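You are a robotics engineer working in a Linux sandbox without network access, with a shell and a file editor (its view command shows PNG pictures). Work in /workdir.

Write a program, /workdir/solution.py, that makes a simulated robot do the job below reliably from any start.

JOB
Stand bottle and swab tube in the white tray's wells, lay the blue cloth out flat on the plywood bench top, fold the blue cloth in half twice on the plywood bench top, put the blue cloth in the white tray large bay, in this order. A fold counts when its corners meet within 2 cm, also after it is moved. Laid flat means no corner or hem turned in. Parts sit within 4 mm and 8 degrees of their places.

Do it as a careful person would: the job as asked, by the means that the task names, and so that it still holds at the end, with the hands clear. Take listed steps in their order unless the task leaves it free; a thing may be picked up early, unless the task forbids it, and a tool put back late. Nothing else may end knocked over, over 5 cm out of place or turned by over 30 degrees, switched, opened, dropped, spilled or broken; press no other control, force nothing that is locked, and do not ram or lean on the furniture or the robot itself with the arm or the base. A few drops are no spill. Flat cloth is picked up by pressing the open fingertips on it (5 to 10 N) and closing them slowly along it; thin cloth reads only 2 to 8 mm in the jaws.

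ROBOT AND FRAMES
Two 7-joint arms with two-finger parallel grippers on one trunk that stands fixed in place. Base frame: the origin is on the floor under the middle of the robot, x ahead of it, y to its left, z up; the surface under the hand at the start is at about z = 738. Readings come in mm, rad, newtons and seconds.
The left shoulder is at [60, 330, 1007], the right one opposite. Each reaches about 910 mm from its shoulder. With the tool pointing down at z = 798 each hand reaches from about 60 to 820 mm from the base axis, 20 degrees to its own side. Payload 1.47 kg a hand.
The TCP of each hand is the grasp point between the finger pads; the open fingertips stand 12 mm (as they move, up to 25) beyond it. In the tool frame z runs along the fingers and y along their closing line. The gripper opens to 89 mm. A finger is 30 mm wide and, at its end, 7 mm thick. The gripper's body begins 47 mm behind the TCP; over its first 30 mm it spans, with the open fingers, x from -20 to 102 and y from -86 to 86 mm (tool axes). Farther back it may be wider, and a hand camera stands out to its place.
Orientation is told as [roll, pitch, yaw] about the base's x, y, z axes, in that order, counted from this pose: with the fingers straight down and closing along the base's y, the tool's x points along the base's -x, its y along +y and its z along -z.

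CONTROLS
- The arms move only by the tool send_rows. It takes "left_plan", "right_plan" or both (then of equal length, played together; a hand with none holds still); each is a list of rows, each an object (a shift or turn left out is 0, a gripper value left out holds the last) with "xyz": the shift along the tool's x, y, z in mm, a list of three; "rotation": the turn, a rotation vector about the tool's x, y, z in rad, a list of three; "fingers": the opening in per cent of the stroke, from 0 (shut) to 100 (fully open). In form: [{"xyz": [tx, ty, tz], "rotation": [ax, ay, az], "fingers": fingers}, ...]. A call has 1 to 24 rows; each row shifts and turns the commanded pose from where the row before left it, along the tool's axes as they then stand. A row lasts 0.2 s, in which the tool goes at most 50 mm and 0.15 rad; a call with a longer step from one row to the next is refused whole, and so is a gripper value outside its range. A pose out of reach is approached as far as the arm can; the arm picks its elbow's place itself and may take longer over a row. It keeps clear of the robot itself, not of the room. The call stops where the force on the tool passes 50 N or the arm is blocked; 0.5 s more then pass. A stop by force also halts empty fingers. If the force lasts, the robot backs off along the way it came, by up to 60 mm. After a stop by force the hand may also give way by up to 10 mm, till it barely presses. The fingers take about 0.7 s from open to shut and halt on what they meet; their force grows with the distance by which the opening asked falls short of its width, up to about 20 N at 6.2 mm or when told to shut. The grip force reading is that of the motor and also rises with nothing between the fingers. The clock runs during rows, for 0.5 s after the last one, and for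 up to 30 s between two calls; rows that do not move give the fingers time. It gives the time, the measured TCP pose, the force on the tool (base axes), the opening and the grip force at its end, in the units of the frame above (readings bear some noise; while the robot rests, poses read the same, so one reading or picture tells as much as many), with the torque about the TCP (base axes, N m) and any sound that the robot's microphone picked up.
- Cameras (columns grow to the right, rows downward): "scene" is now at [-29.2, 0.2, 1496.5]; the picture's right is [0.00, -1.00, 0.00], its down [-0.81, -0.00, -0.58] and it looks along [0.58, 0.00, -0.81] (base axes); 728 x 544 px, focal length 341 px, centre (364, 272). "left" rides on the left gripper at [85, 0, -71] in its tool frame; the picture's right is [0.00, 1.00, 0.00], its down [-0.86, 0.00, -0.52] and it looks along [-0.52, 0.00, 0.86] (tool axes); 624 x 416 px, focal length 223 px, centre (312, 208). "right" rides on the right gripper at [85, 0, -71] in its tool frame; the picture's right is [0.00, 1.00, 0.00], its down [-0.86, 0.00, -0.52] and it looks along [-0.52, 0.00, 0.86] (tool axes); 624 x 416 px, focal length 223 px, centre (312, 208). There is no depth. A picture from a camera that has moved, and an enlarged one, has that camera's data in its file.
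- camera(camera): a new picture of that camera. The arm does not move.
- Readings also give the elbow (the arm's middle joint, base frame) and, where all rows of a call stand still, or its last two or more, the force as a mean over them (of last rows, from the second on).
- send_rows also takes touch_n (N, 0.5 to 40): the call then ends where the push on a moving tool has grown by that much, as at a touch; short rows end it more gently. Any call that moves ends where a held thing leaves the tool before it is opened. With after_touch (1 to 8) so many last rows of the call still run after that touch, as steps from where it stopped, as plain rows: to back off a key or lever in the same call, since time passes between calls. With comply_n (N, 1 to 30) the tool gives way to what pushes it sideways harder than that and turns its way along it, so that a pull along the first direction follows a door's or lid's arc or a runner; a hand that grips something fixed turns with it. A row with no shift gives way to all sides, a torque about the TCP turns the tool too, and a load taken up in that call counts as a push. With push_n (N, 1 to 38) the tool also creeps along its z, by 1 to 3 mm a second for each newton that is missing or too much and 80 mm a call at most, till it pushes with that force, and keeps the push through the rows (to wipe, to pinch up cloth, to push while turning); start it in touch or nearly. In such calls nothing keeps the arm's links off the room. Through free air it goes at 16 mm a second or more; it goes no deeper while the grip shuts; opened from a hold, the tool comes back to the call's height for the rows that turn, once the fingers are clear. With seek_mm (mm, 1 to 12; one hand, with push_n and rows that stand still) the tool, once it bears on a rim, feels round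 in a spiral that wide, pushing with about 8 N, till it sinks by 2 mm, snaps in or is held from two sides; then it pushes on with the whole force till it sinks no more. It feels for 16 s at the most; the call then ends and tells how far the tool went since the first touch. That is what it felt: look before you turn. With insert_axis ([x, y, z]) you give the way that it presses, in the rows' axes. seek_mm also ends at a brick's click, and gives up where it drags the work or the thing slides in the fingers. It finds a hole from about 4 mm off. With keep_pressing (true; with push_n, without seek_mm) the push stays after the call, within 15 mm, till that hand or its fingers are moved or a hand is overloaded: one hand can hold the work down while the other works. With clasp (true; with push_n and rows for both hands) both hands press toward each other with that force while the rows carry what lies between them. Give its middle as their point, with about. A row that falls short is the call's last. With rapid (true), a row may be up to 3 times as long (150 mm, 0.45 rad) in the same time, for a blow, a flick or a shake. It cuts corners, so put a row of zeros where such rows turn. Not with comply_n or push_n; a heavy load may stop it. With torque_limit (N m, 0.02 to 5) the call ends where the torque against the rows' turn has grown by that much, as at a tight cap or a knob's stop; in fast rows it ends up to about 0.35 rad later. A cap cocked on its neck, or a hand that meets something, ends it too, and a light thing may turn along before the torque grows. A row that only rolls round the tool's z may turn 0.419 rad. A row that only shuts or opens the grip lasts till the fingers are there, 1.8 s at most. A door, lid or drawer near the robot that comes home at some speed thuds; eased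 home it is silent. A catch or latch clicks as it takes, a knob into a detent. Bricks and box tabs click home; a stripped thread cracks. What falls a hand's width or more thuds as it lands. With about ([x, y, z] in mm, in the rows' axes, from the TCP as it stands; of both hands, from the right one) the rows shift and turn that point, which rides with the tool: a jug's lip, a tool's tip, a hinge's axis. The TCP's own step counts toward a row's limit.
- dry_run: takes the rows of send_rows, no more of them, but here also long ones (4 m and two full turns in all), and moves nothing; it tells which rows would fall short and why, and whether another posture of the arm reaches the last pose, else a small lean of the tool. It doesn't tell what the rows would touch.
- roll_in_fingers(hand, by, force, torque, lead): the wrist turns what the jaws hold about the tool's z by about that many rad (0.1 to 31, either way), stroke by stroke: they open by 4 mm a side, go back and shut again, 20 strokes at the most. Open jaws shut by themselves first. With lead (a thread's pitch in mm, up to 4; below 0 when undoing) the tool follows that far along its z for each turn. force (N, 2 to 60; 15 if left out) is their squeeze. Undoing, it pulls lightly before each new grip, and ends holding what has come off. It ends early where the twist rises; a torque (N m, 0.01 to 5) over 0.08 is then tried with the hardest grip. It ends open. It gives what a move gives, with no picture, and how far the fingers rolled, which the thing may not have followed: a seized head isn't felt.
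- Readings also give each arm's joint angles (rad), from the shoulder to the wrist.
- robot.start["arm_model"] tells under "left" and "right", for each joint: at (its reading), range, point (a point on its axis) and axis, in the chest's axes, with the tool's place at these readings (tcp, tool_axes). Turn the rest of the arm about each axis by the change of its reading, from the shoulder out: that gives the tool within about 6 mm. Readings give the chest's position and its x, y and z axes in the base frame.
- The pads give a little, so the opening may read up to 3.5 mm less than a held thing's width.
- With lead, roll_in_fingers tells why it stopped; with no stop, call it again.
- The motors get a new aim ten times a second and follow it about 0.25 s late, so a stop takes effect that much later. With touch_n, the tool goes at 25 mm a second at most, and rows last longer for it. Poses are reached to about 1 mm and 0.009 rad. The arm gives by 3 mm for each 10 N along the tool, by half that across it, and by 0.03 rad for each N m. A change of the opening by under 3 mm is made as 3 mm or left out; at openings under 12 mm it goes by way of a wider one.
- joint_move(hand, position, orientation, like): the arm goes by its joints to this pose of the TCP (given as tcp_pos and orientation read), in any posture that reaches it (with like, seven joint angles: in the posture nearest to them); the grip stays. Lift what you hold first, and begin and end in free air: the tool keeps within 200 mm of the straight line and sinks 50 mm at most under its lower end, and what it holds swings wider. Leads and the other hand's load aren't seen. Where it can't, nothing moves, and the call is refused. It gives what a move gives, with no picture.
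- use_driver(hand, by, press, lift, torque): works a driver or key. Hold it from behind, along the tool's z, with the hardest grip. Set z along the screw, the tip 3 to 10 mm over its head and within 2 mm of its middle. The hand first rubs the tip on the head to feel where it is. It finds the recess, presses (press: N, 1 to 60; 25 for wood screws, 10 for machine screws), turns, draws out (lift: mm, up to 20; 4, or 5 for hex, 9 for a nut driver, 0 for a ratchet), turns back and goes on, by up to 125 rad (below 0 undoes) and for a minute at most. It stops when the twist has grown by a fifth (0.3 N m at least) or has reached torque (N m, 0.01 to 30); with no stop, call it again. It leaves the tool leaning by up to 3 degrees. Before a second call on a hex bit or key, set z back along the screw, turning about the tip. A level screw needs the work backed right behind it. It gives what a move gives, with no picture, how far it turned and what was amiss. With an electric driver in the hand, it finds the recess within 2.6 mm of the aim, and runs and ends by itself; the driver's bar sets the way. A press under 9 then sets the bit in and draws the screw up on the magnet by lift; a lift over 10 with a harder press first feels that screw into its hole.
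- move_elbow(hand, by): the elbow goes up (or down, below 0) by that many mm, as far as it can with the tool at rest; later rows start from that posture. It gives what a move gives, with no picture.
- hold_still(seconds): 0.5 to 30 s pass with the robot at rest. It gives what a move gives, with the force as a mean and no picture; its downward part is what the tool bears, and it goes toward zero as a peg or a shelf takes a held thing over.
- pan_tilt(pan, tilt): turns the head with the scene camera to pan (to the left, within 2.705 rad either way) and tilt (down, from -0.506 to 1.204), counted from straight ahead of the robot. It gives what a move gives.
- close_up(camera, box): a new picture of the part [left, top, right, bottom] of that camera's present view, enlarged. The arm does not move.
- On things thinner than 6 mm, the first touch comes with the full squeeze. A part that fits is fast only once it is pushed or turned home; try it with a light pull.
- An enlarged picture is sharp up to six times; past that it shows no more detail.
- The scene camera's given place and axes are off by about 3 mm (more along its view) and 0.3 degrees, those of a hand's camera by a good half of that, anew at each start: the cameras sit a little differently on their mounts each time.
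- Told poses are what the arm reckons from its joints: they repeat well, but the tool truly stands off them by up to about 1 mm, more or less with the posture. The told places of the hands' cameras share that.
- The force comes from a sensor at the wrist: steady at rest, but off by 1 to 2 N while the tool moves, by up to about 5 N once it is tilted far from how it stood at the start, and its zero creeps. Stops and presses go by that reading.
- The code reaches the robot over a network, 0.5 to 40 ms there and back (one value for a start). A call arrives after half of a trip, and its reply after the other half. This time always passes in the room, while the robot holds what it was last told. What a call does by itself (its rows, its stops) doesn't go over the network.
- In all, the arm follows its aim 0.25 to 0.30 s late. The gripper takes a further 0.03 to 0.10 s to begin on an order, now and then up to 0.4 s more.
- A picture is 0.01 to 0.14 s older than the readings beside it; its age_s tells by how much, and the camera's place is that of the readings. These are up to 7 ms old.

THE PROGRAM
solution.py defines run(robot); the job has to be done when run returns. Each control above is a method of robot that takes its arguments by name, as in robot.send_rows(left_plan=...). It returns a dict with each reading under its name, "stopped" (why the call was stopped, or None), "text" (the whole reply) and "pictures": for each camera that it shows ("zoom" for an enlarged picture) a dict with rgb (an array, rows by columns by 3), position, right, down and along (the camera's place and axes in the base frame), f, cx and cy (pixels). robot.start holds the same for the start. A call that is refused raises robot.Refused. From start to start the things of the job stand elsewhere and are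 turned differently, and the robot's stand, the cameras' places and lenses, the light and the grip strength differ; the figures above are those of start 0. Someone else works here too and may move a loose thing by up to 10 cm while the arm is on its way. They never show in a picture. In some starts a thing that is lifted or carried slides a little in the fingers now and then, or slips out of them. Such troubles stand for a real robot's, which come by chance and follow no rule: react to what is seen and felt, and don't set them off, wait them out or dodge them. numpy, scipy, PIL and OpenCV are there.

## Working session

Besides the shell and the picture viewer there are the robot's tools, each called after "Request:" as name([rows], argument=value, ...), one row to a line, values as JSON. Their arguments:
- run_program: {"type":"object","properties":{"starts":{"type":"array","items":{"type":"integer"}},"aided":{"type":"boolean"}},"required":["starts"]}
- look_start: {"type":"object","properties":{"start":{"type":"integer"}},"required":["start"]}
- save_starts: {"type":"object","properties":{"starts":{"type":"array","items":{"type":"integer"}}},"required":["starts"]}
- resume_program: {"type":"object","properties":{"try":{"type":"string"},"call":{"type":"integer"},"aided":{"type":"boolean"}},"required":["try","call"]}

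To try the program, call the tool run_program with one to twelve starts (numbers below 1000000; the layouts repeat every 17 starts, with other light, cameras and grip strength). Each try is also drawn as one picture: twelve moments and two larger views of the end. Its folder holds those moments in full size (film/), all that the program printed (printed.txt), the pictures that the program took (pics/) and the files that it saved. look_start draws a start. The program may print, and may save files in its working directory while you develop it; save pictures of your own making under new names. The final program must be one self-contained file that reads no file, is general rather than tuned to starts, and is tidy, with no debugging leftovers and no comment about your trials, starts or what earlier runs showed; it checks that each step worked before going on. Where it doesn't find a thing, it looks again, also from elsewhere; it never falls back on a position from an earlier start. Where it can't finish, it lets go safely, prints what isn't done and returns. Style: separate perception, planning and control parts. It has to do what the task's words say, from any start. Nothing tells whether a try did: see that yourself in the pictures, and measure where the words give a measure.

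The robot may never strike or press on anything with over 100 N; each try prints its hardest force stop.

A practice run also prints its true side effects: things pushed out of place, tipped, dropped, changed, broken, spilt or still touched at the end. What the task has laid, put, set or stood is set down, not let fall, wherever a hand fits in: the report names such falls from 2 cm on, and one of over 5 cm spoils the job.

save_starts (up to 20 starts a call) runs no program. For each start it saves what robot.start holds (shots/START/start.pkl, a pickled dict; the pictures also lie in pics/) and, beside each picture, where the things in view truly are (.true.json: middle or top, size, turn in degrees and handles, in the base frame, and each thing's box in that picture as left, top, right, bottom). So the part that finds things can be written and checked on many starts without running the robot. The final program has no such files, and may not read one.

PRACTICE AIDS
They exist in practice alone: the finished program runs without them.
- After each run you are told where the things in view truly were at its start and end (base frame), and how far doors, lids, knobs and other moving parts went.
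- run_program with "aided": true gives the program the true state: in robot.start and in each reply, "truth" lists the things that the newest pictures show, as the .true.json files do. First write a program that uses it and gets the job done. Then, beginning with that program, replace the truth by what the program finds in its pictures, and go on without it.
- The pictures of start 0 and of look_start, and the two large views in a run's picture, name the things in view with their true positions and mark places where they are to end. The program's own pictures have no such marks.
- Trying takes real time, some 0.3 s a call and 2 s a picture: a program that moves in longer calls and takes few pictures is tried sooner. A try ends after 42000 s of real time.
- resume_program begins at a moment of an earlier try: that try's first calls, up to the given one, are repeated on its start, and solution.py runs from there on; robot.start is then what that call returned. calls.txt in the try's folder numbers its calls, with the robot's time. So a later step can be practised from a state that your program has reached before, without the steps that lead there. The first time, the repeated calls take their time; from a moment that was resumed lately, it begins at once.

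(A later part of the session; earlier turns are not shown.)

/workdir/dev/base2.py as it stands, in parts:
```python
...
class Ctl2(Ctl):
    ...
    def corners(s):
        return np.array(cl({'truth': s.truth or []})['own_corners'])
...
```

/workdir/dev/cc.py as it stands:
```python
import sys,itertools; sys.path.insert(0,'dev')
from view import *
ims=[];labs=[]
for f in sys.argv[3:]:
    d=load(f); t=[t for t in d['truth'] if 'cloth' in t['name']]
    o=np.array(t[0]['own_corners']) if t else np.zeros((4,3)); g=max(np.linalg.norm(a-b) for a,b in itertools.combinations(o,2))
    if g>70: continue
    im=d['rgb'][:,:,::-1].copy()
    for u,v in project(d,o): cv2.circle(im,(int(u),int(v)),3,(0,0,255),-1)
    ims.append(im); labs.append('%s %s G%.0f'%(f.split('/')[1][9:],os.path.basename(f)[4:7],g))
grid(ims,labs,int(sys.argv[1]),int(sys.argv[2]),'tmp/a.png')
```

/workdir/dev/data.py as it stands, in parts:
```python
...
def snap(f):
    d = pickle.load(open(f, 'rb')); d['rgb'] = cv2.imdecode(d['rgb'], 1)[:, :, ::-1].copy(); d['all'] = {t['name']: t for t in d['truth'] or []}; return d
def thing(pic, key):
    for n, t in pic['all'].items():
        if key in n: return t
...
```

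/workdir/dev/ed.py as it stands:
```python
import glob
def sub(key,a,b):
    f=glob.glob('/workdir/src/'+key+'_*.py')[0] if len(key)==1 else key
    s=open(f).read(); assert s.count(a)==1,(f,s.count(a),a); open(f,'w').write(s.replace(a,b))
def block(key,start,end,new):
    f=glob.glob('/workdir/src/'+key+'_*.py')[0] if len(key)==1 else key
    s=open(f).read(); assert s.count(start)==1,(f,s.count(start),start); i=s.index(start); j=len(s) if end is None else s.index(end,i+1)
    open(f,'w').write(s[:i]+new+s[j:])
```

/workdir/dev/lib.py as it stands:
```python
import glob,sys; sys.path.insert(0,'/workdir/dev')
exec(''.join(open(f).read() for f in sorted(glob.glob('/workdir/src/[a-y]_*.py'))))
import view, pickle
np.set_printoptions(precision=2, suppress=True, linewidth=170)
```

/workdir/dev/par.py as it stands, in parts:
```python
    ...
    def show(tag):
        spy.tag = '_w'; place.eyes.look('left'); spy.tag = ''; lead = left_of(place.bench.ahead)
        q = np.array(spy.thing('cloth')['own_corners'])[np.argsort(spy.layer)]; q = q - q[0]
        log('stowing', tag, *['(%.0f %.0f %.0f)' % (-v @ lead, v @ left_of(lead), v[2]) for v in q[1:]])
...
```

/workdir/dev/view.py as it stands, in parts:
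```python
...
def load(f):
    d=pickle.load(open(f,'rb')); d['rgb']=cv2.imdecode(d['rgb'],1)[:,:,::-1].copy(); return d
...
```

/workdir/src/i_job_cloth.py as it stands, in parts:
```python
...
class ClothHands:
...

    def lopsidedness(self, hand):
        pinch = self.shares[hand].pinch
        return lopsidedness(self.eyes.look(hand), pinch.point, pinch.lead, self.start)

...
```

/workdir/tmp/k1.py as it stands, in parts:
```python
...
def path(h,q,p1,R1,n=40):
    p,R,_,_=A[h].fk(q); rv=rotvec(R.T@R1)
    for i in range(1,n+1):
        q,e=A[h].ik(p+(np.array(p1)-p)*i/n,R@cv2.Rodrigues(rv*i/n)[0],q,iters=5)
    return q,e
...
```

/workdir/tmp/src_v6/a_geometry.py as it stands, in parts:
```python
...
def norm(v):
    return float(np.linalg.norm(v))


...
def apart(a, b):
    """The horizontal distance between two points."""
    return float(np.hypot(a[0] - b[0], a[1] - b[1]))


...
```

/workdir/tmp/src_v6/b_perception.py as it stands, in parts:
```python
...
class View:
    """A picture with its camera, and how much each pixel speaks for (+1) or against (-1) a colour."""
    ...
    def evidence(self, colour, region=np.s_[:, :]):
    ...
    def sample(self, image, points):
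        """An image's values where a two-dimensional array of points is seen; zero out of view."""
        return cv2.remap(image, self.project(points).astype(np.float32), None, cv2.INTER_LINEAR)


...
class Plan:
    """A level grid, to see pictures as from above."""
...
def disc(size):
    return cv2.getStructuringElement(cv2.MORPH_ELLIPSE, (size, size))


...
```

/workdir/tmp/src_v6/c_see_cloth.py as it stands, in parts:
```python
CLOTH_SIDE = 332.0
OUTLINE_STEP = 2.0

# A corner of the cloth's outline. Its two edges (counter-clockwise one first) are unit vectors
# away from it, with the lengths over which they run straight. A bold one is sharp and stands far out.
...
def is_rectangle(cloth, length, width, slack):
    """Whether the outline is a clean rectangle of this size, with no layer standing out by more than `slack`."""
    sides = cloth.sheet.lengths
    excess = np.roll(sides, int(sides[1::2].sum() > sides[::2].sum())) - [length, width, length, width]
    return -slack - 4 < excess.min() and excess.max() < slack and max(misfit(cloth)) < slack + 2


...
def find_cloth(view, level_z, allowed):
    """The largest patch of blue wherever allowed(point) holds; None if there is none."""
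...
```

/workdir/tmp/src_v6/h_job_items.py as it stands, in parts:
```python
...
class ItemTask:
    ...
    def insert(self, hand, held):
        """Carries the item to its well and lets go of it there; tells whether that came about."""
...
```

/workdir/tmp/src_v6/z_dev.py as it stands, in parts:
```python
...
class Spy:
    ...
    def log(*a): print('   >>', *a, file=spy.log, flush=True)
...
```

Request:
run_program(starts=[55,110,132,147,155,129,100,124,142,118,120,122], aided=true)

```text
start 55: the program ran to its end; ended at 499 s after 279 calls; force stops 0; side effects: none; picture: runs/073_start55/film.png
truly, at the start (base frame, mm): orange cleaner bottle middle [358.0, -93.0, 751.0], turned -111.0 degrees; green swab tube middle [397.0, -184.0, 745.0], turned -67.0 degrees; blue cloth middle [552.0, -158.0, 754.0], its own corners [[660.0, -241.0, 733.0], [630.0, -152.0, 733.0], [492.0, -84.0, 736.0], [496.0, -205.0, 754.0]], 27% lying open; plywood bench top top [735.0, 262.0, 733.0], turned -99.0 degrees; white tray large bay top [522.0, 398.0, 736.0], turned -99.0 degrees; white cleaning tray middle [558.0, 392.0, 747.0], turned -99.0 degrees
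truly, at the end (base frame, mm): orange cleaner bottle middle [682.0, 413.0, 796.0], turned -66.0 degrees; green swab tube middle [675.0, 307.0, 777.0], turned -79.0 degrees; blue cloth middle [543.0, 375.0, 739.0], its own corners [[456.0, 306.0, 737.0], [475.0, 292.0, 739.0], [474.0, 290.0, 742.0], [476.0, 289.0, 745.0]], 27% lying open; plywood bench top top [735.0, 262.0, 733.0], turned -99.0 degrees; white tray large bay top [533.0, 371.0, 736.0], turned -94.0 degrees; white cleaning tray middle [569.0, 368.0, 747.0], turned -94.0 degrees; test monitor middle [617.0, -630.0, 829.0], turned -99.0 degrees
27 s 43 p 99 D 99 b3 b1 99 b7 b7 99 z7 diag 471 463 fold1 o 2.0 2.5 e2 e-8 52 G1 (-1 -4) (0 -5) fold2 o 3.9 e2 O 3.1 3.9 26 G2=12 
 T0 (0.07, 0, 30) run 11.5 2.8 5.9 [  0  -1 -10   0  -1   2] [ -7  -8 -22   2  -1  14] [178 169 165 172] 
 T1 (0.07, 4.2, 30) run 12.0 3.9 0.1 [0 0 2 0 0 3] [0 0 2 0 0 3] [ 77 194  25 147]

start 110: the program ran to its end; ended at 559 s after 319 calls; force stops 0; side effects: none; picture: runs/073_start110/film.png
truly, at the start (base frame, mm): orange cleaner bottle middle [425.0, -215.0, 756.0], turned -84.0 degrees; green swab tube middle [396.0, -309.0, 751.0], turned -80.0 degrees; blue cloth middle [583.0, -224.0, 759.0], its own corners [[711.0, -269.0, 738.0], [655.0, -192.0, 738.0], [505.0, -176.0, 738.0], [541.0, -291.0, 747.0]], 27% lying open; plywood bench top top [624.0, 234.0, 738.0], turned -81.0 degrees; white tray large bay top [379.0, 295.0, 742.0], turned -81.0 degrees; white cleaning tray middle [415.0, 301.0, 752.0], turned -81.0 degrees
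truly, at the end (base frame, mm): orange cleaner bottle middle [522.0, 367.0, 802.0], turned -27.0 degrees; green swab tube middle [544.0, 262.0, 783.0], turned -16.0 degrees; blue cloth middle [383.0, 284.0, 744.0], its own corners [[321.0, 193.0, 747.0], [329.0, 184.0, 744.0], [329.0, 190.0, 743.0], [326.0, 193.0, 742.0]], 27% lying open; plywood bench top top [624.0, 234.0, 738.0], turned -81.0 degrees; white tray large bay top [386.0, 285.0, 742.0], turned -78.0 degrees; white cleaning tray middle [422.0, 292.0, 752.0], turned -78.0 degrees
27 s 39 p 78 D 88 p 97 D 97 b0 b8 98 b3 b5 99 z2 diag 464 470 fold1 o 2.0 2.4 e-6 e-2 50 G1 (-1 -1) (1 7) fold2 o 2.8 e2 O 2.8 2.8 27 G2=18 
 T0 (0.07, 0, 30) run 12.8 4.0 4.8 [ 0  0  0  0  0 -1] [-3 -4  1  1  1 -2] [177 173 174 169] 
 T1 (0.07, 4.2, 30) run 12.4 4.8 0.0 [0 1 0 0 0 0] [0 1 0 0 0 0] [ 80 167  51 180]

start 132: the program ran to its end; ended at 741 s after 423 calls; force stops 0; side effects: none; picture: runs/073_start132/film.png
truly, at the start (base frame, mm): orange cleaner bottle middle [476.0, -141.0, 756.0], turned -92.0 degrees; green swab tube middle [454.0, -210.0, 750.0], turned -75.0 degrees; blue cloth middle [639.0, -135.0, 757.0], its own corners [[770.0, -172.0, 738.0], [710.0, -98.0, 738.0], [558.0, -88.0, 738.0], [600.0, -204.0, 744.0]], 28% lying open; plywood bench top top [658.0, 326.0, 737.0], turned -78.0 degrees; white tray large bay top [410.0, 375.0, 741.0], turned -78.0 degrees; white cleaning tray middle [447.0, 383.0, 752.0], turned -78.0 degrees; test monitor middle [871.0, -549.0, 834.0], turned -78.0 degrees
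truly, at the end (base frame, mm): orange cleaner bottle middle [555.0, 451.0, 803.0], turned -54.0 degrees; green swab tube middle [585.0, 346.0, 783.0], turned -68.0 degrees; blue cloth middle [422.0, 357.0, 744.0], its own corners [[379.0, 257.0, 742.0], [379.0, 259.0, 751.0], [380.0, 252.0, 745.0], [381.0, 254.0, 743.0]], 26% lying open; plywood bench top top [658.0, 326.0, 737.0], turned -78.0 degrees; white tray large bay top [424.0, 357.0, 741.0], turned -74.0 degrees; white cleaning tray middle [460.0, 367.0, 752.0], turned -74.0 degrees
28 s 33 p 49 p 92 D 97 b4 b1 97 b2 b4 97 b4 b2 97 b2 b4 97 p 97 D 99 b2 b4 99 b3 b4 99 z8 diag 468 465 fold1 o 1.9 2.4 e-2 e-8 51 G1 (0 3) (3 4) fold2 o 4.0 e1 O 3.1 4.0 27 G2=12 
 T0 (0.07, 4.2, 30) run 13.2 3.6 4.3 [ 0  0 -5  0 -1 -6] [ -1   0   0   0  -4 -11] [171 163 163 169] 
 T1 (0.14, 0, 30) run 12.0 1.6 0.2 [ 0  0 -4  0  0  2] [ 0  0 -4  0  0  2] [ 49 170  65 168]

start 147: the program ran to its end; ended at 1339 s after 738 calls; force stops 0; side effects: none; picture: runs/073_start147/film.png
truly, at the start (base frame, mm): orange cleaner bottle middle [392.0, -150.0, 760.0], turned -71.0 degrees; green swab tube middle [392.0, -240.0, 755.0], turned -106.0 degrees; blue cloth middle [588.0, -188.0, 763.0], its own corners [[706.0, -255.0, 743.0], [664.0, -170.0, 743.0], [518.0, -122.0, 745.0], [538.0, -242.0, 763.0]], 27% lying open; plywood bench top top [711.0, 254.0, 742.0], turned -91.0 degrees; white tray large bay top [482.0, 359.0, 746.0], turned -91.0 degrees; white cleaning tray middle [519.0, 359.0, 756.0], turned -91.0 degrees
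truly, at the end (base frame, mm): orange cleaner bottle middle [632.0, 404.0, 805.0], turned -73.0 degrees; green swab tube middle [633.0, 299.0, 786.0], turned -72.0 degrees; blue cloth middle [472.0, 667.0, 745.0], its own corners [[397.0, 584.0, 743.0], [394.0, 588.0, 743.0], [383.0, 603.0, 743.0], [396.0, 583.0, 744.0]], 27% lying open; plywood bench top top [711.0, 254.0, 742.0], turned -91.0 degrees; white tray large bay top [487.0, 350.0, 746.0], turned -89.0 degrees; white cleaning tray middle [523.0, 350.0, 756.0], turned -89.0 degrees
27 s 49 p 62 p 81 D 83 p 82 D 84 p 76 p 83 D 84 p 97 D 98 b6 b4 98 b4 b6 100 b7 b7 100 b2 b3 100 p 99 D 100 b4 b3 100 b6 b3 100 b6 b4 100 b2 b2 100 p 96 D 99 b3 b0 98 b1 b? 94 b2 b3 94 b0 b0 100 z14 diag 474 469 fold1 o 2.5 2.5 e-3 e4 53 G1 (2 -1) (3 -1) fold2 o 4.0 e3 O 3.6 4.0 27 G2=8 
 T0 (0.1, 0, 22) run 12.0 3.2 28.3 [-1 -1 -1  0  1  0] [-2 -3  1  1  3 -1] [169 174 168 172] 
 T1 (0.07, 0, 30) run 14.4 4.4 7.2 [  0   1 -14   0  -1   9] [  0   1 -17   0  -1   7] [175 172 164 170] 
 T2 (0.07, 4.2, 30) run 12.7 4.8 3.3 [ 1  0 -1  0  0  1] [ 0  0 -2  0  0  2] [174  93 182 200]

start 155: the program ran to its end; ended at 742 s after 396 calls; force stops 0; side effects: none; picture: runs/073_start155/film.png
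truly, at the start (base frame, mm): orange cleaner bottle middle [427.0, -161.0, 760.0], turned -85.0 degrees; green swab tube middle [424.0, -218.0, 754.0], turned -91.0 degrees; blue cloth middle [579.0, -156.0, 762.0], its own corners [[704.0, -212.0, 742.0], [654.0, -131.0, 742.0], [504.0, -99.0, 742.0], [529.0, -219.0, 753.0]], 28% lying open; plywood bench top top [659.0, 296.0, 742.0], turned -86.0 degrees; white tray large bay top [421.0, 378.0, 745.0], turned -86.0 degrees; white cleaning tray middle [457.0, 381.0, 756.0], turned -86.0 degrees
truly, at the end (base frame, mm): orange cleaner bottle middle [561.0, 434.0, 804.0], turned -58.0 degrees; green swab tube middle [567.0, 332.0, 785.0], turned -76.0 degrees; blue cloth middle [363.0, 723.0, 744.0], its own corners [[297.0, 636.0, 743.0], [295.0, 635.0, 748.0], [294.0, 635.0, 751.0], [293.0, 636.0, 742.0]], 26% lying open; plywood bench top top [659.0, 296.0, 742.0], turned -86.0 degrees; white tray large bay top [421.0, 373.0, 745.0], turned -86.0 degrees; white cleaning tray middle [457.0, 375.0, 756.0], turned -86.0 degrees
unc 26 s 37 p 48 p 77 p 93 D 95 p 99 D 99 b1 b3 98 b2 b3 98 z7 diag 470 474 fold1 o 2.4 1.9 e-5 e-2 53 G1 (1 2) (2 2) fold2 o 4.3 e-2 O 3.2 4.3 26 G2=12 
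 T0 (0.14, 0, 30) run 11.9 3.2 24.4 [-1 -1  0  0  0 -1] [-4 -5  1  1  2 -2] [170 167 171 162] 
 T1 (0.1, 0, 22) run 11.6 3.5 25.2 [ 0  0 -1  1  1  0] [-2 -2 -2  1  1  0] [169 164 172 160] 
 T2 (0.07, 0, 30) run 13.2 4.1 7.4 [0 1 0 0 0 0] [0 1 0 0 0 1] [170 163 172 160] 
 T3 (0.07, 4.2, 30) run 13.5 4.9 3.4 [ 0  0  0  0  0 -1] [ 0 -1 -1  0  1  0] [171 162 172 160]

start 129: the program ran to its end; ended at 634 s after 349 calls; force stops 0; side effects: none; picture: runs/073_start129/film.png
truly, at the start (base frame, mm): orange cleaner bottle middle [450.0, -218.0, 759.0], turned -93.0 degrees; green swab tube middle [457.0, -297.0, 753.0], turned -68.0 degrees; blue cloth middle [591.0, -226.0, 763.0], its own corners [[718.0, -275.0, 742.0], [664.0, -198.0, 742.0], [514.0, -174.0, 742.0], [546.0, -292.0, 750.0]], 27% lying open; plywood bench top top [648.0, 229.0, 741.0], turned -83.0 degrees; white tray large bay top [406.0, 299.0, 745.0], turned -83.0 degrees; white cleaning tray middle [442.0, 304.0, 755.0], turned -83.0 degrees
truly, at the end (base frame, mm): orange cleaner bottle middle [547.0, 364.0, 804.0], turned -40.0 degrees; green swab tube middle [565.0, 263.0, 785.0], turned -85.0 degrees; blue cloth middle [354.0, 672.0, 744.0], its own corners [[269.0, 597.0, 745.0], [276.0, 588.0, 745.0], [280.0, 592.0, 743.0], [277.0, 592.0, 742.0]], 27% lying open; plywood bench top top [648.0, 229.0, 741.0], turned -83.0 degrees; white tray large bay top [412.0, 291.0, 745.0], turned -81.0 degrees; white cleaning tray middle [448.0, 297.0, 755.0], turned -81.0 degrees
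unc 24 s 35 p 74 p 96 D 98 b4 b4 98 b0 b4 98 z7 diag 470 472 fold1 o 2.4 2.0 e-0 e0 51 G1 (1 -1) (4 -2) fold2 o 3.7 e3 O 3.7 3.7 26 G2=9 
 T0 (0.14, 0, 30) run 11.9 3.1 27.0 [0 0 0 0 0 0] [-1 -3  2  2  3 -1] [171 169 173 167] 
 T1 (0.1, 0, 22) run 12.2 4.4 6.9 [ 0  0 -1  0 -1  0] [ 0  0  0  1  0 -1] [170 166 175 165] 
 T2 (0.07, 0, 30) run 12.2 4.4 6.8 [-1  0  0 -1 -1 -1] [0 0 0 0 0 0] [171 166 175 165] 
 T3 (0.07, 4.2, 30) run 13.3 5.1 2.9 [-1  0 -8 -1  0  5] [ 0 -1 -9  0  1  6] [169 174 178 163]

start 100: the program ran to its end; ended at 857 s after 486 calls; force stops 0; side effects: none; picture: runs/073_start100/film.png
truly, at the start (base frame, mm): orange cleaner bottle middle [358.0, -112.0, 751.0], turned -103.0 degrees; green swab tube middle [355.0, -205.0, 745.0], turned -83.0 degrees; blue cloth middle [518.0, -154.0, 753.0], its own corners [[634.0, -227.0, 733.0], [596.0, -140.0, 733.0], [452.0, -79.0, 737.0], [460.0, -209.0, 740.0]], 28% lying open; plywood bench top top [666.0, 281.0, 732.0], turned -94.0 degrees; white tray large bay top [442.0, 399.0, 736.0], turned -94.0 degrees; white cleaning tray middle [480.0, 396.0, 747.0], turned -94.0 degrees
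truly, at the end (base frame, mm): orange cleaner bottle middle [599.0, 435.0, 797.0], turned -67.0 degrees; green swab tube middle [594.0, 326.0, 778.0], turned -72.0 degrees; blue cloth middle [438.0, 387.0, 739.0], its own corners [[360.0, 308.0, 739.0], [357.0, 314.0, 737.0], [357.0, 308.0, 741.0], [359.0, 308.0, 741.0]], 26% lying open; plywood bench top top [666.0, 281.0, 732.0], turned -94.0 degrees; white tray large bay top [446.0, 387.0, 736.0], turned -92.0 degrees; white cleaning tray middle [483.0, 386.0, 747.0], turned -92.0 degrees; test monitor middle [623.0, -618.0, 829.0], turned -94.0 degrees
28 s 45 p 63 p 83 D 88 p 88 D 89 p 88 D 98 b4 b4 98 b2 b10 98 b4 b4 98 b2 b11 98 p 97 D 99 b5 b1 99 b2 b8 100 z8 diag 474 465 fold1 o 2.0 2.4 e-2 e6 52 G1 (-1 -3) (-2 -11) fold2 o 4.0 e2 O 3.5 4.0 27 G2=11 
 T0 (0.1, 0, 22) run 9.9 3.5 8.4 [0 1 0 1 0 1] [-3 -3  0  2  2  1] [169 174 166 175] 
 T1 (0.07, 0, 30) run 11.7 0.0 22.6 [ 0  0 -1  0  0  0] [ 0  0 -1  0  0  0] [ 94 157  59 190]

start 124: the program ran to its end; ended at 627 s after 339 calls; force stops 0; side effects: none; picture: runs/073_start124/film.png
truly, at the start (base frame, mm): orange cleaner bottle middle [419.0, -183.0, 762.0], turned -96.0 degrees; green swab tube middle [418.0, -252.0, 756.0], turned -100.0 degrees; blue cloth middle [567.0, -228.0, 765.0], its own corners [[683.0, -296.0, 745.0], [643.0, -211.0, 745.0], [497.0, -161.0, 748.0], [517.0, -281.0, 765.0]], 26% lying open; plywood bench top top [694.0, 213.0, 744.0], turned -92.0 degrees; white tray large bay top [467.0, 321.0, 748.0], turned -92.0 degrees; white cleaning tray middle [503.0, 319.0, 758.0], turned -92.0 degrees
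truly, at the end (base frame, mm): orange cleaner bottle middle [615.0, 348.0, 806.0], turned -72.0 degrees; green swab tube middle [618.0, 247.0, 787.0], turned -2.0 degrees; blue cloth middle [474.0, 531.0, 748.0], its own corners [[399.0, 450.0, 745.0], [389.0, 486.0, 756.0], [409.0, 440.0, 754.0], [403.0, 436.0, 745.0]], 27% lying open; plywood bench top top [694.0, 213.0, 744.0], turned -92.0 degrees; white tray large bay top [474.0, 292.0, 748.0], turned -88.0 degrees; white cleaning tray middle [510.0, 293.0, 758.0], turned -88.0 degrees
27 s 49 p 65 p 58 p 80 p 94 D 99 b7 b7 99 b2 b1 100 z11 diag 465 470 fold1L o 2.3 2.3 e5 e5 52 G1 (-4 3) (6 8) fold2 o 2.3 e2 O 3.0 2.3 26 G2=21 
 T0 (0.07, 4.2, 30) run 14.1 12.2 20.6 [ 0  0 -8 -1 -2 -1] [ -1  -3 -18  -1  -2   2] [179 172 171 167] 
 T1 (0.14, 0, 30) run 12.2 1.9 20.8 [ -1  -1 -17  -2  -2  10] [  1   2 -18   0  -3   6] [198 165 177 167]

start 142: the program ran to its end; ended at 904 s after 494 calls; force stops 0; side effects: none; picture: runs/073_start142/film.png
truly, at the start (base frame, mm): orange cleaner bottle middle [508.0, -157.0, 752.0], turned -86.0 degrees; green swab tube middle [486.0, -221.0, 746.0], turned -71.0 degrees; blue cloth middle [656.0, -151.0, 754.0], its own corners [[784.0, -202.0, 734.0], [731.0, -123.0, 734.0], [580.0, -96.0, 734.0], [609.0, -219.0, 737.0]], 28% lying open; plywood bench top top [723.0, 304.0, 734.0], turned -84.0 degrees; white tray large bay top [482.0, 379.0, 737.0], turned -84.0 degrees; white cleaning tray middle [519.0, 383.0, 748.0], turned -84.0 degrees
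truly, at the end (base frame, mm): orange cleaner bottle middle [631.0, 443.0, 798.0], turned -53.0 degrees; green swab tube middle [649.0, 336.0, 778.0], turned -83.0 degrees; blue cloth middle [492.0, 368.0, 740.0], its own corners [[429.0, 274.0, 739.0], [432.0, 281.0, 738.0], [426.0, 274.0, 740.0], [429.0, 273.0, 740.0]], 27% lying open; plywood bench top top [723.0, 304.0, 734.0], turned -84.0 degrees; white tray large bay top [491.0, 365.0, 737.0], turned -81.0 degrees; white cleaning tray middle [528.0, 371.0, 748.0], turned -81.0 degrees
unc 25 s 43 s 40 p 47 p 91 D 97 b2 b15 98 b1 b0 98 b0 b13 99 b1 b0 99 p 92 D 99 b1 b1 99 b1 b11 99 b1 b1 99 b2 b11 99 z11 diag 474 461 fold1 o 2.3 2.3 e-1 e1 50 G1 (2 -1) (-6 -12) fold2 o 3.9 e2 O 2.7 3.9 27 G2=11 
 T0 (0.14, 0, 30) run 11.7 3.1 27.4 [ 0  0 -1  1  0  0] [-2 -3 -1  1  1 -1] [174 169 175 170] 
 T1 (0.1, 0, 22) run 11.7 0.0 22.2 [-1  0  0 -1 -1 -1] ^^^^^^^^^^^^^^^^^^^^^^^^^^
  File "solution.py", line 2353, in find_cloth_far
    return Cloth(plan.place(blobs(cv2.morphologyEx(mask, cv2.MORPH_OPEN, disc(3)), 5000)[0]))
                            ~~~~~~~~~~~~~~~~~~~~~~~~~~~~~~~~~~~~~~~~~~~~~~~~~~~~~~~~~~~~^^^
IndexError: list index out of range

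start 118: the program ran to its end; ended at 663 s after 366 calls; force stops 0; side effects: none; picture: runs/073_start118/film.png
truly, at the start (base frame, mm): orange cleaner bottle middle [400.0, -189.0, 758.0], turned -94.0 degrees; green swab tube middle [409.0, -248.0, 753.0], turned -84.0 degrees; blue cloth middle [558.0, -215.0, 761.0], its own corners [[684.0, -268.0, 741.0], [632.0, -189.0, 741.0], [481.0, -158.0, 743.0], [515.0, -277.0, 758.0]], 27% lying open; plywood bench top top [631.0, 238.0, 740.0], turned -85.0 degrees; white tray large bay top [391.0, 316.0, 744.0], turned -85.0 degrees; white cleaning tray middle [427.0, 320.0, 754.0], turned -85.0 degrees
truly, at the end (base frame, mm): orange cleaner bottle middle [533.0, 381.0, 803.0], turned -12.0 degrees; green swab tube middle [542.0, 276.0, 784.0], turned -28.0 degrees; blue cloth middle [390.0, 297.0, 747.0], its own corners [[327.0, 203.0, 756.0], [328.0, 205.0, 744.0], [301.0, 244.0, 744.0], [333.0, 204.0, 758.0]], 28% lying open; plywood bench top top [631.0, 238.0, 740.0], turned -85.0 degrees; white tray large bay top [391.0, 316.0, 744.0], turned -85.0 degrees; white cleaning tray middle [428.0, 320.0, 754.0], turned -85.0 degrees
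28 s 33 s 50 p [224] MOVED 50 p [239] MOVED 50 s 38 p 85 D 97 b4 b3 97 b9 b5 98 b3 b4 98 b9 b6 98 z10 diag 468 458 fold1L o 1.9 2.4 e-4 e-2 51 G1 (2 -2) (-4 -5) fold2 o 4.5 e0 O 3.5 4.5 26 G2=8 
 T0 (0.07, 0, 30) run 12.5 1.9 3.4 [ -1  -1 -30   0   0   7] [ -4  -6 -44   1  -3  20] [178 180 171 166]

start 120: the program ran to its end; ended at 791 s after 437 calls; force stops 0; side effects: none; picture: runs/073_start120/film.png
truly, at the start (base frame, mm): orange cleaner bottle middle [436.0, -287.0, 761.0], turned -100.0 degrees; green swab tube middle [441.0, -367.0, 756.0], turned -106.0 degrees; blue cloth middle [597.0, -334.0, 764.0], its own corners [[709.0, -410.0, 744.0], [674.0, -322.0, 744.0], [532.0, -265.0, 745.0], [542.0, -390.0, 755.0]], 26% lying open; plywood bench top top [752.0, 98.0, 743.0], turned -96.0 degrees; white tray large bay top [532.0, 220.0, 747.0], turned -96.0 degrees; white cleaning tray middle [568.0, 216.0, 757.0], turned -96.0 degrees
truly, at the end (base frame, mm): orange cleaner bottle middle [683.0, 254.0, 805.0], turned -54.0 degrees; green swab tube middle [673.0, 150.0, 786.0], turned -86.0 degrees; blue cloth middle [536.0, 204.0, 749.0], its own corners [[449.0, 133.0, 748.0], [448.0, 135.0, 747.0], [449.0, 133.0, 752.0], [449.0, 133.0, 751.0]], 26% lying open; plywood bench top top [752.0, 98.0, 743.0], turned -96.0 degrees; white tray large bay top [533.0, 216.0, 747.0], turned -95.0 degrees; white cleaning tray middle [569.0, 213.0, 757.0], turned -95.0 degrees
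26 s 36 p 50 p 85 85 p 95 D 95 b3 b2 95 b0 b1 98 b2 b2 98 b2 b1 99 p 99 99 b3 b1 100 b1 b2 100 z2 diag 473 479 fold1 o 2.3 2.3 e0 e1 53 G1 (1 1) (2 -0) fold2 o 3.9 e1 O 3.7 3.9 26 G2=8 
 T0 (0.07, 4.2, 30) run 11.5 3.9 7.6 [-1  0 -1  0  0  0] [-4 -5 -4  1  2  1] [172 173 166 172] 
 T1 (0.14, 0, 30) run 12.0 0.0 0.5 [0 0 0 0 0 0] ^^^^^^^^^^^^^^^^^^^^^^^^^^
  File "solution.py", line 2353, in find_cloth_far
    return Cloth(plan.place(blobs(cv2.morphologyEx(mask, cv2.MORPH_OPEN, disc(3)), 5000)[0]))
                            ~~~~~~~~~~~~~~~~~~~~~~~~~~~~~~~~~~~~~~~~~~~~~~~~~~~~~~~~~~~~^^^
IndexError: list index out of range

start 122: the program ran to its end; ended at 923 s after 479 calls; force stops 0; side effects: none; picture: runs/073_start122/film.png
truly, at the start (base frame, mm): orange cleaner bottle middle [358.0, -181.0, 756.0], turned -83.0 degrees; green swab tube middle [299.0, -245.0, 751.0], turned -83.0 degrees; blue cloth middle [484.0, -222.0, 760.0], its own corners [[600.0, -291.0, 738.0], [561.0, -205.0, 738.0], [417.0, -152.0, 738.0], [430.0, -278.0, 743.0]], 26% lying open; plywood bench top top [625.0, 218.0, 738.0], turned -93.0 degrees; white tray large bay top [399.0, 332.0, 742.0], turned -93.0 degrees; white cleaning tray middle [436.0, 329.0, 752.0], turned -93.0 degrees; test monitor middle [596.0, -682.0, 834.0], turned -93.0 degrees
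truly, at the end (base frame, mm): orange cleaner bottle middle [553.0, 372.0, 802.0], turned -36.0 degrees; green swab tube middle [543.0, 268.0, 782.0], turned -62.0 degrees; blue cloth middle [410.0, 697.0, 741.0], its own corners [[327.0, 624.0, 739.0], [328.0, 623.0, 740.0], [325.0, 622.0, 741.0], [328.0, 628.0, 738.0]], 26% lying open; plywood bench top top [625.0, 218.0, 738.0], turned -93.0 degrees; white tray large bay top [400.0, 331.0, 742.0], turned -94.0 degrees; white cleaning tray middle [437.0, 328.0, 752.0], turned -94.0 degrees; test monitor middle [596.0, -682.0, 834.0], turned -93.0 degrees
unc 27 s 36 p 41 p 42 p 43 s 26 s 25 s 37 p 47 p 72 p 93 D 98 b4 b3 98 b5 b3 99 z3 diag 470 463 fold1 o 2.5 2.5 e3 e-1 50 G1 (2 -2) (-1 -5) fold2 o 4.0 e0 O 3.7 4.0 27 G2=8 
 T0 (0.1, 0, 22) run 10.5 4.0 8.9 [ 0  0  0 -1 -1 -1] [-1 -3  3  0  1 -2] [167 172 166 171] 
 T1 (0.07, 0, 30) run 9.9 4.0 7.3 [ 0  1  1 -1 -1 -1] [ 0  0  1 -1  0 -1] [164 173 163 172] 
 T2 (0.07, 4.2, 30) run 13.3 4.7 2.0 [ 0  1  0  0 -1  0] [ 0  0 -1  0  0  0] [169 167 154 177] 
 T3 (0.14, 0, 30) run 12.7 3.1 27.7 [ 1  1  1  0 -1  0] [ 1  1  1  0 -1  0] [156 174 151 174]
```

```bash
cd /workdir; cat > dev/traymove.py <<'E'
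import sys,glob,pickle,numpy as np,re
for D in sorted(glob.glob('runs/%s_*'%sys.argv[1])):
    last=None; out=[]; ev={}; k=0
    for l in open(D+'/log.txt'):
        m=re.search(r'>> #(\d+) \S+ (\S+)',l)
        if m: ev[int(m[1])]=m[2]
    for f in sorted(glob.glob(D+'/snap*.pkl')):
        d=pickle.load(open(f,'rb')); t=[t for t in d['truth'] or [] if 'large bay' in t['name']]
        if not t: continue
        p=np.array(t[0]['top']); n=int(f.split('snap')[1][:3])
        if last is not None and np.linalg.norm(p-last)>2.5:
            e=[v for kk,v in ev.items() if kk<n]; out.append('#%d %.0fmm after %s'%(n,np.linalg.norm(p-last),e[-2:]))
        last=p
    if out: print(D[9:],*out)
E
python dev/traymove.py 073; python dev/cc.py 6 320 runs/073_*/*_k.pkl
```

```text
start100 #124 13mm after ['run', 'run']
start110 #88 12mm after ['run', 'run']
start120 #112 4mm after ['run', 'run']
start122 #23 5mm after [] #104 5mm after ['run', 'run']
start124 #84 28mm after ['run', 'run']
start129 #77 9mm after ['run', 'run']
start132 #108 23mm after ['run', 'run']
start142 #125 21mm after ['run', 'run'] #127 4mm after ['run', 'run']
start147 #180 11mm after ['run', 'run']
start155 #23 4mm after [] #89 8mm after ['run', 'run']
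start55 #72 29mm after ['run', 'run'] #73 5mm after ['run', 'run'] #74 4mm after ['run', 'run']
```

View /workdir/tmp/a.png

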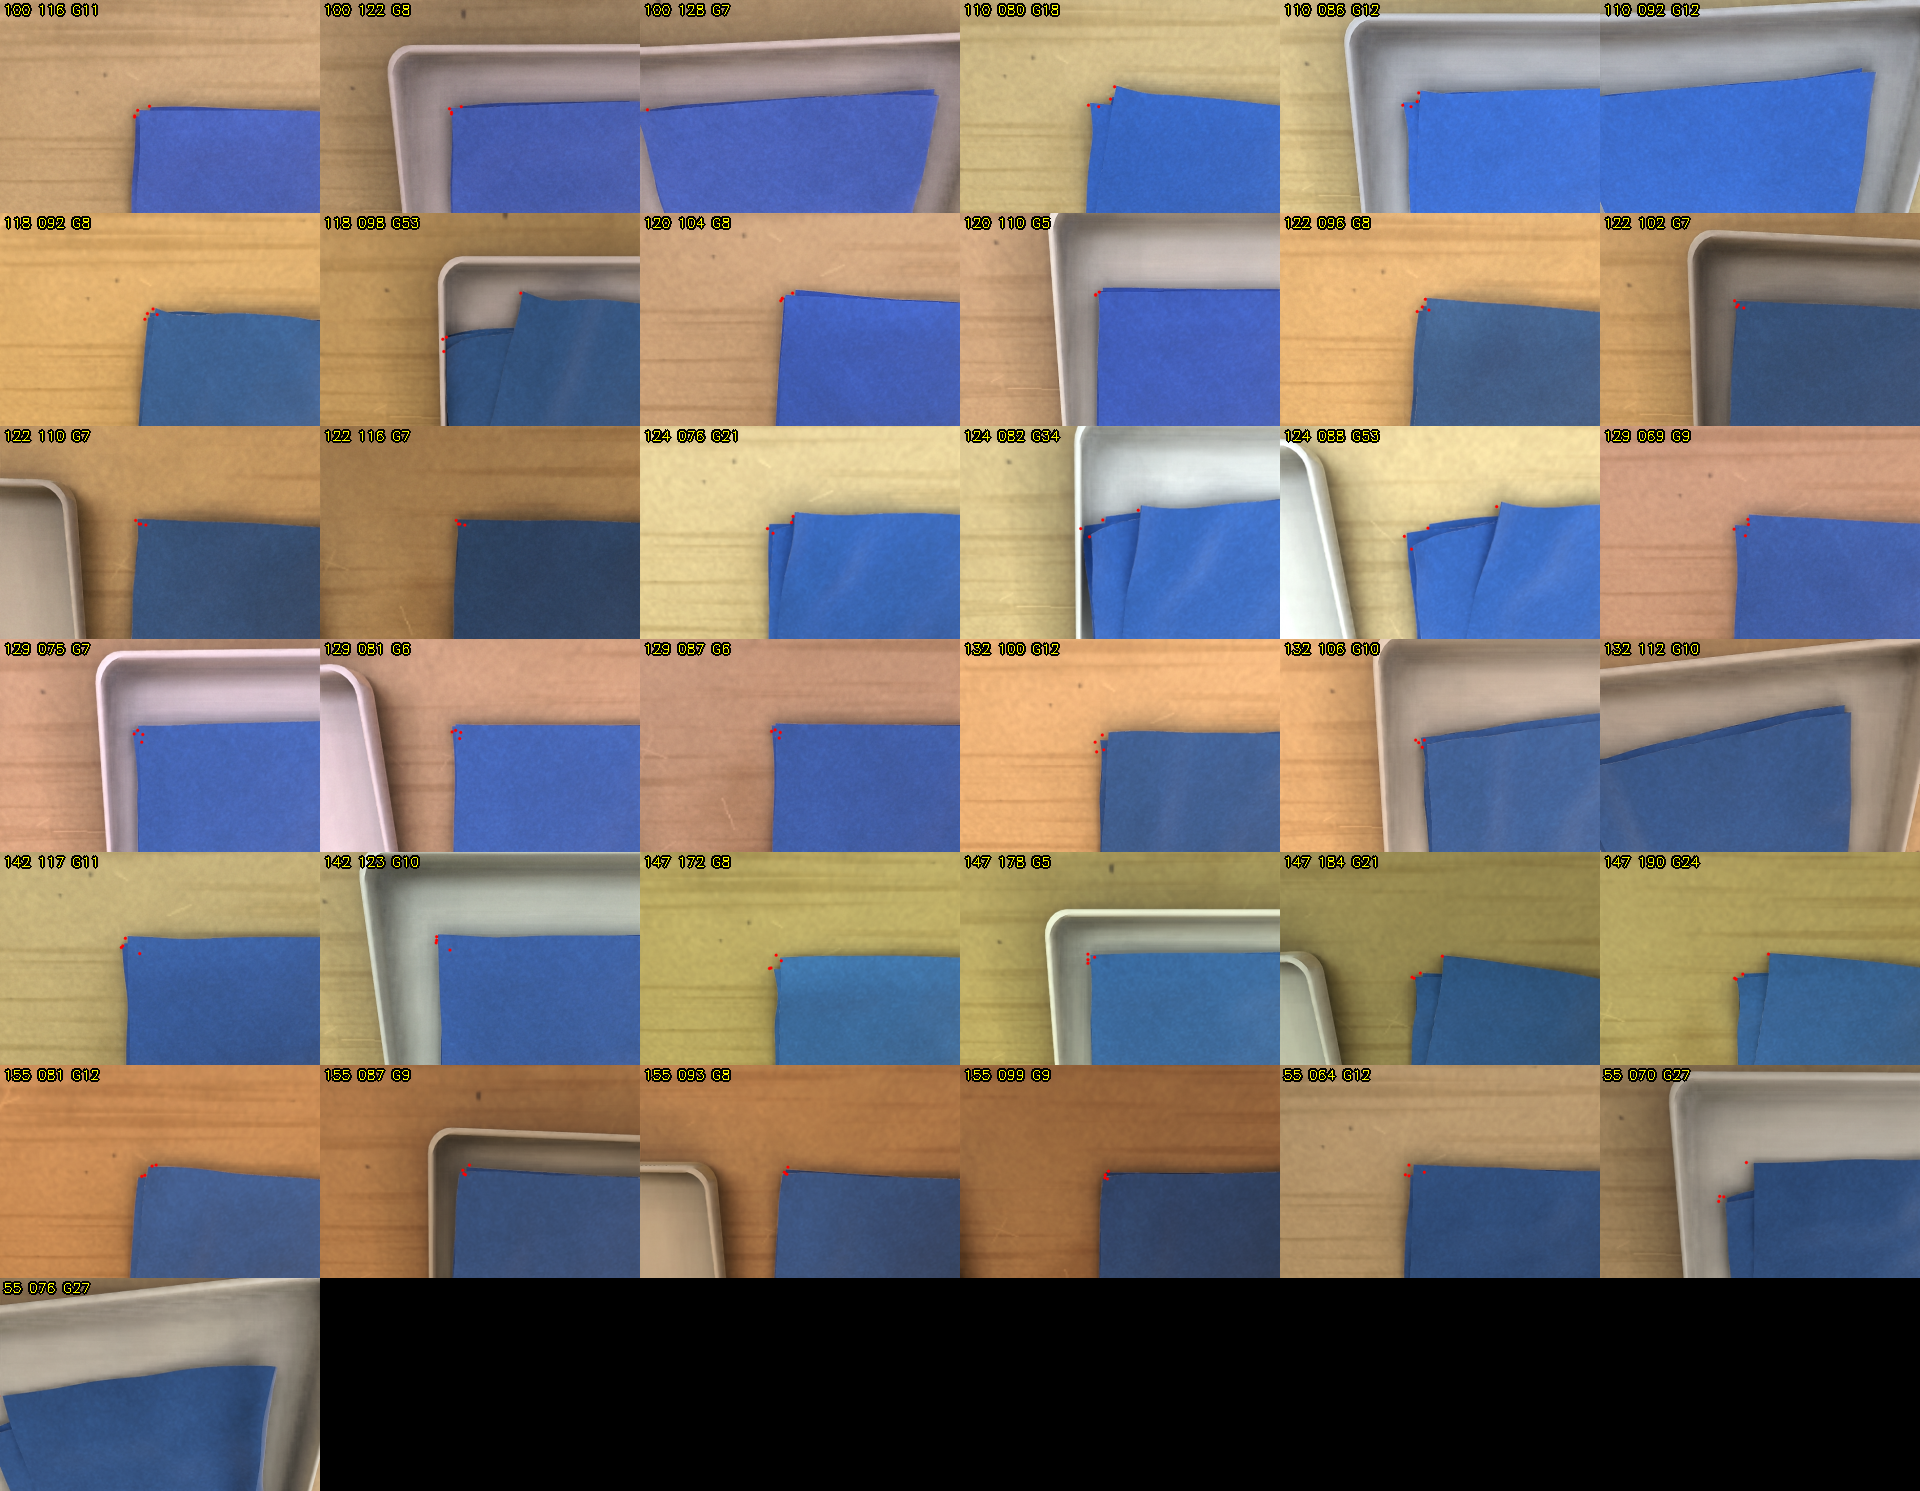

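```bash
cd /workdir; sed -n '/^class Plan/,/^def climb/p' src/b_perception.py; sed -n '/    def sample(/,/^class /p' src/b_perception.py; cat > dev/gap.py <<'E'
exec(open('dev/lib.py').read())
import data
def prof(view, sheet, index):
    corner = sheet.corners[index]
    ways = sheet.lines[index][1], -sheet.lines[index - 1][1]
    plan = Plan(corner - 70, corner + 70, corner[2], 0.5)
    blue = cv2.morphologyEx((view.sample(view.evidence('blue'), plan.points) > 0).astype(np.uint8), cv2.MORPH_OPEN, disc(3))
    points = plan.points[blue > 0]
    tips = [points[np.argmin(points @ (ways[0] * share + ways[1] * (1 - share)))] for share in (0.25, 0.5, 0.75)]
    depths, lengths, slopes = np.arange(-10, 50, 0.25), np.arange(8, 48, 0.5), np.arange(-0.4, 0.41, 0.02)
    out=[]
    for along, inward in (ways, ways[::-1]):
        grid = tips[1] + lengths[:, None, None] * along + depths[:, None] * inward
        steps = gaussian_filter1d(view.sample(view.light, grid), 2, axis=1, order=1)
        steps = np.abs(gaussian_filter1d(steps, 4, axis=0))
        out.append((view.sample(view.light, grid), steps))
    return tips,out
def load(f):
    d=data.snap(f); v=View(d); o=np.array(data.thing(d,'cloth')['own_corners']); g=max(norm(a-b) for a,b in itertools.combinations(o,2))
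    n=int(f.split('snap')[1][:3])
    for k in (1,2,3):
        h=glob.glob(f.split('snap')[0]+'snap%03d_scene.pkl'%(n-k))
        if h: break
    c=find_cloth(View(data.snap(h[0])),d['table']+2,lambda p:True)
    if c is None or g>70 or not is_rectangle(c,170,170,30): return None
    i=int(np.argmin(np.linalg.norm(c.sheet.corners-o.mean(0),axis=1)))
    return v,c.sheet,i,g,o
if __name__=='__main__':
    ims=[];labs=[]
    for f in sys.argv[1:]:
        r=load(f)
        if not r: continue
        v,s,i,g,o=r; tips,out=prof(v,s,i)
        ims.append(np.vstack([np.clip(st*255/0.012,0,255).astype(np.uint8) for l,st in out])); labs.append('%s G%.0f t%.0f'%(f.split('/')[1][9:],g,max(norm(a-b) for a,b in itertools.combinations(tips,2))))
    data.grid(ims,14,135,labs=labs)
E
python dev/gap.py runs/073_*/*_k.pkl runs/068_*/*_c.pkl
```

```text
class Plan:
    """A level grid, to see pictures as from above."""

    def __init__(self, low, high, z, cell):
        self.low, self.z, self.cell = np.array(low[:2], float), z, cell
        counts = np.round((np.array(high[:2]) - self.low) / cell).astype(int) + 1
        self.points = self.place(np.stack(np.meshgrid(*map(np.arange, counts)), axis=-1))

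    def place(self, cells):
        xy = self.low + self.cell * np.asarray(cells, float)
        return np.concatenate([xy, np.full(xy.shape[:-1] + (1,), self.z)], axis=-1)

    def fill(self, polygon):
        image = np.zeros(self.points.shape[:2], np.uint8)
        cells = (np.asarray(polygon)[:, :2] - self.low) / self.cell
        cv2.fillPoly(image, [np.round(cells * 16).astype(np.int32)], 1, shift=4)
        return image


def blobs(mask, smallest):
    """The outlines of a mask's blobs, largest first."""
    contours = cv2.findContours(mask.astype(np.uint8), cv2.RETR_EXTERNAL, cv2.CHAIN_APPROX_NONE)[0]
    return [c[:, 0] for c in sorted(contours, key=cv2.contourArea, reverse=True) if cv2.contourArea(c) >= smallest]


def disc(size):
    return cv2.getStructuringElement(cv2.MORPH_ELLIPSE, (size, size))


def paint(image, pixels, value):
    """Fills the convex hull of these pixels."""
    hull = cv2.convexHull(np.round(np.clip(pixels, -2e4, 2e4) * 16).astype(np.int32))
    cv2.fillConvexPoly(image, hull, value, shift=4)


def climb(score, start, steps, rounds=2):
    def sample(self, image, points):
        """An image's values where a two-dimensional array of points is seen; zero out of view."""
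        return cv2.remap(image, self.project(points).astype(np.float32), None, cv2.INTER_LINEAR)


def cube(centre, half):
    return np.asarray(centre) + half * np.array(list(itertools.product((-1, 1), repeat=3)))


class Plan:
```

View /workdir/tmp/a.png

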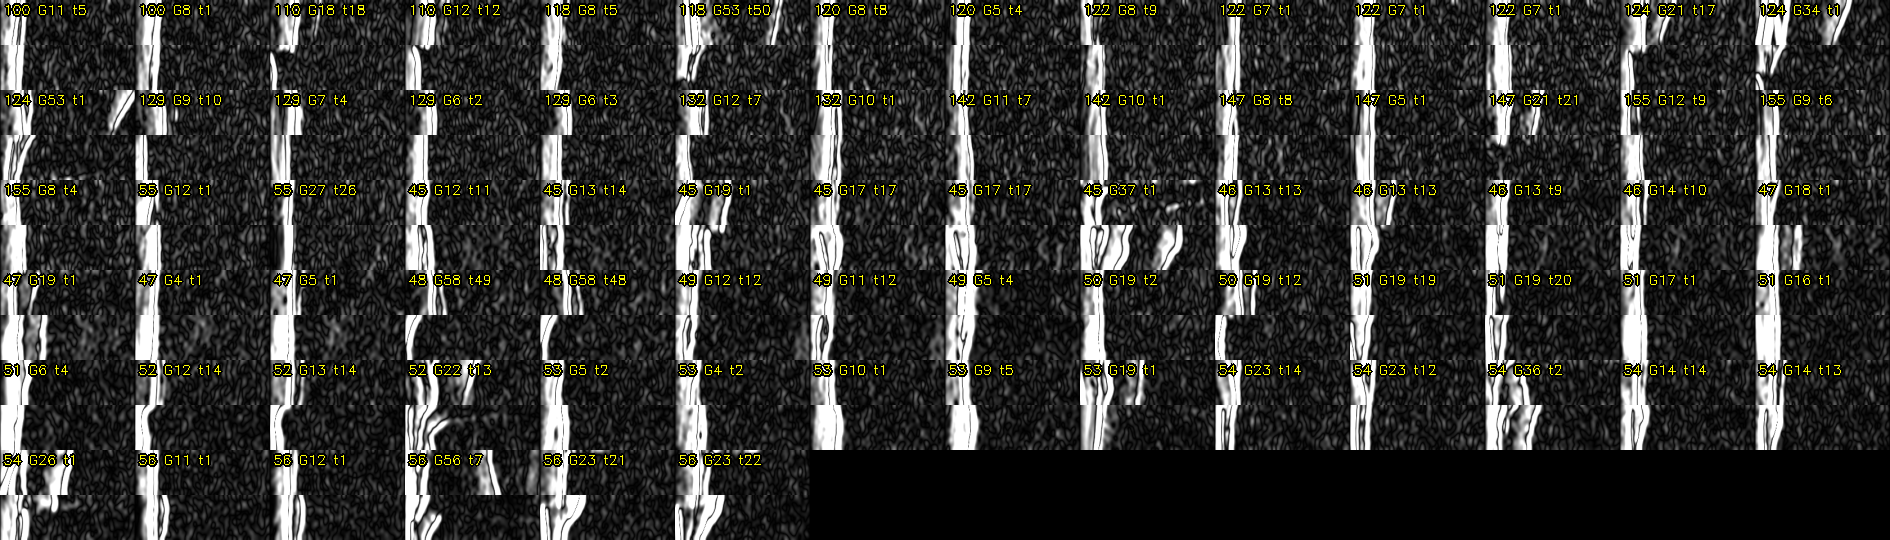

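```bash
cd /workdir; python - <<'E'
import sys; sys.path.insert(0,'dev')
from ed import *
sub('c',"def lopsidedness(",'''def innermost_edge(view, corner, along, inward):
    """How far in from a corner the innermost edge of a layer begins that runs roughly `along`."""
    depths, lengths = np.arange(-10, 55, 0.25), np.arange(14, 50, 0.5)[:, None, None]
    profiles = [view.sample(view.light, corner + lengths * (along + slope * inward) + depths[:, None] * inward)
                for slope in np.arange(-0.4, 0.41, 0.02)]
    steps = np.abs(np.median(gaussian_filter1d(profiles, 2, axis=2, order=1), axis=1)).max(axis=0)
    return depths[(steps > EDGE_CONTRAST) & (steps == maximum_filter1d(steps, 49))].max(initial=depths[0])


def corner_spread(view, sheet, index):
    """How far apart the layers' corners lie at one of the figure's corners, as far as they show."""
    corner, first, second = sheet.corners[index], sheet.lines[index][1], -sheet.lines[index - 1][1]
    plan = Plan(corner - 70, corner + 70, corner[2], 0.5)
    blue = cv2.morphologyEx((view.sample(view.evidence('blue'), plan.points) > 0).astype(np.uint8), cv2.MORPH_OPEN, disc(3))
    points = plan.points[blue > 0]
    if not len(points):
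        return np.inf
    tips = [points[np.argmin(points @ (first * share + second * (1 - share)))] for share in (0.5, 0.25, 0.75)]
    tips.append(tips[0] + first * innermost_edge(view, tips[0], second, first) + second * innermost_edge(view, tips[0], first, second))
    return max(apart(*pair) for pair in itertools.combinations(tips, 2))


def lopsidedness(''')
sub('c',"OUTLINE_STEP = 2.0\n","OUTLINE_STEP = 2.0\nEDGE_CONTRAST = 0.005\n")
E
cat > dev/gap2.py <<'E'
src=open('dev/gap.py').read().split("if __name__")[0]; exec(src)
rows=[]
for f in sys.argv[1:]:
    r=load(f)
    if not r: continue
    v,s,i,g,o=r; e=[]
    for EDGE_CONTRAST in (0.003,0.0045,0.007): e.append(corner_spread(v,s,i))
    rows.append((g,'%s%s G%.0f:%s'%(f.split('/')[1][9:],f[-5],g,'/'.join('%.0f'%x for x in e))))
print(*[r[1] for r in sorted(rows)],sep='; ')
E
python dev/gap2.py runs/073_*/*_k.pkl; python dev/gap2.py runs/068_*/*_c.pkl runs/073_*/*_c.pkl
```

```text
120k G5:69/4/4; 147k G5:54/2/2; 129k G6:55/2/2; 129k G6:61/3/3; 122k G7:72/1/1; 122k G7:66/1/1; 122k G7:68/1/1; 129k G7:51/4/4; 118k G8:6/6/6; 120k G8:58/8/8; 122k G8:64/9/9; 100k G8:74/1/1; 147k G8:64/18/9; 155k G8:56/4/4; 155k G9:65/6/6; 129k G9:32/10/10; 142k G10:34/2/2; 132k G10:49/2/2; 100k G11:38/5/5; 142k G11:26/7/7; 155k G12:64/9/9; 110k G12:33/12/12; 55k G12:65/3/3; 132k G12:74/31/7; 110k G18:53/18/18; 124k G21:53/17/17; 147k G21:71/67/67; 55k G27:68/26/26; 124k G34:64/34/34; 124k G53:62/53/53; 118k G53:78/78/50
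47c G4:24/3/3; 53c G4:2/2/2; 49c G5:6/6/6; 53c G5:2/2/2; 47c G5:24/2/2; 51c G6:5/5/5; 118c G8:48/6/6; 120c G8:28/9/9; 122c G8:44/10/10; 147c G8:21/8/8; 53c G9:5/5/5; 129c G9:10/10/10; 53c G10:3/3/3; 100c G11:11/11/11; 56c G11:4/4/4; 49c G11:51/12/12; 142c G11:8/8/8; 49c G12:51/51/12; 155c G12:12/12/12; 45c G12:58/11/11; 56c G12:4/4/4; 52c G12:14/14/14; 55c G12:51/7/7; 132c G12:6/6/6; 46c G13:13/13/13; 52c G13:14/14/14; 45c G13:56/14/14; 46c G13:13/13/13; 46c G13:26/11/11; 54c G14:15/15/15; 46c G14:28/13/13; 54c G14:17/17/17; 51c G16:4/4/4; 45c G17:73/52/18; 51c G17:3/3/3; 45c G17:72/20/20; 110c G18:18/18/18; 47c G18:36/6/6; 47c G19:51/13/13; 51c G19:20/20/20; 53c G19:2/2/2; 50c G19:22/5/5; 50c G19:29/12/12; 45c G19:68/17/17; 51c G19:20/20/20; 124c G21:42/15/15; 52c G22:49/29/29; 56c G23:28/28/28; 54c G23:33/16/16; 56c G23:31/31/31; 54c G23:16/16/16; 54c G26:22/22/22; 54c G36:15/15/15; 45c G37:66/42/42; 56c G56:56/56/56; 48c G58:49/49/49; 48c G58:77/48/48
```

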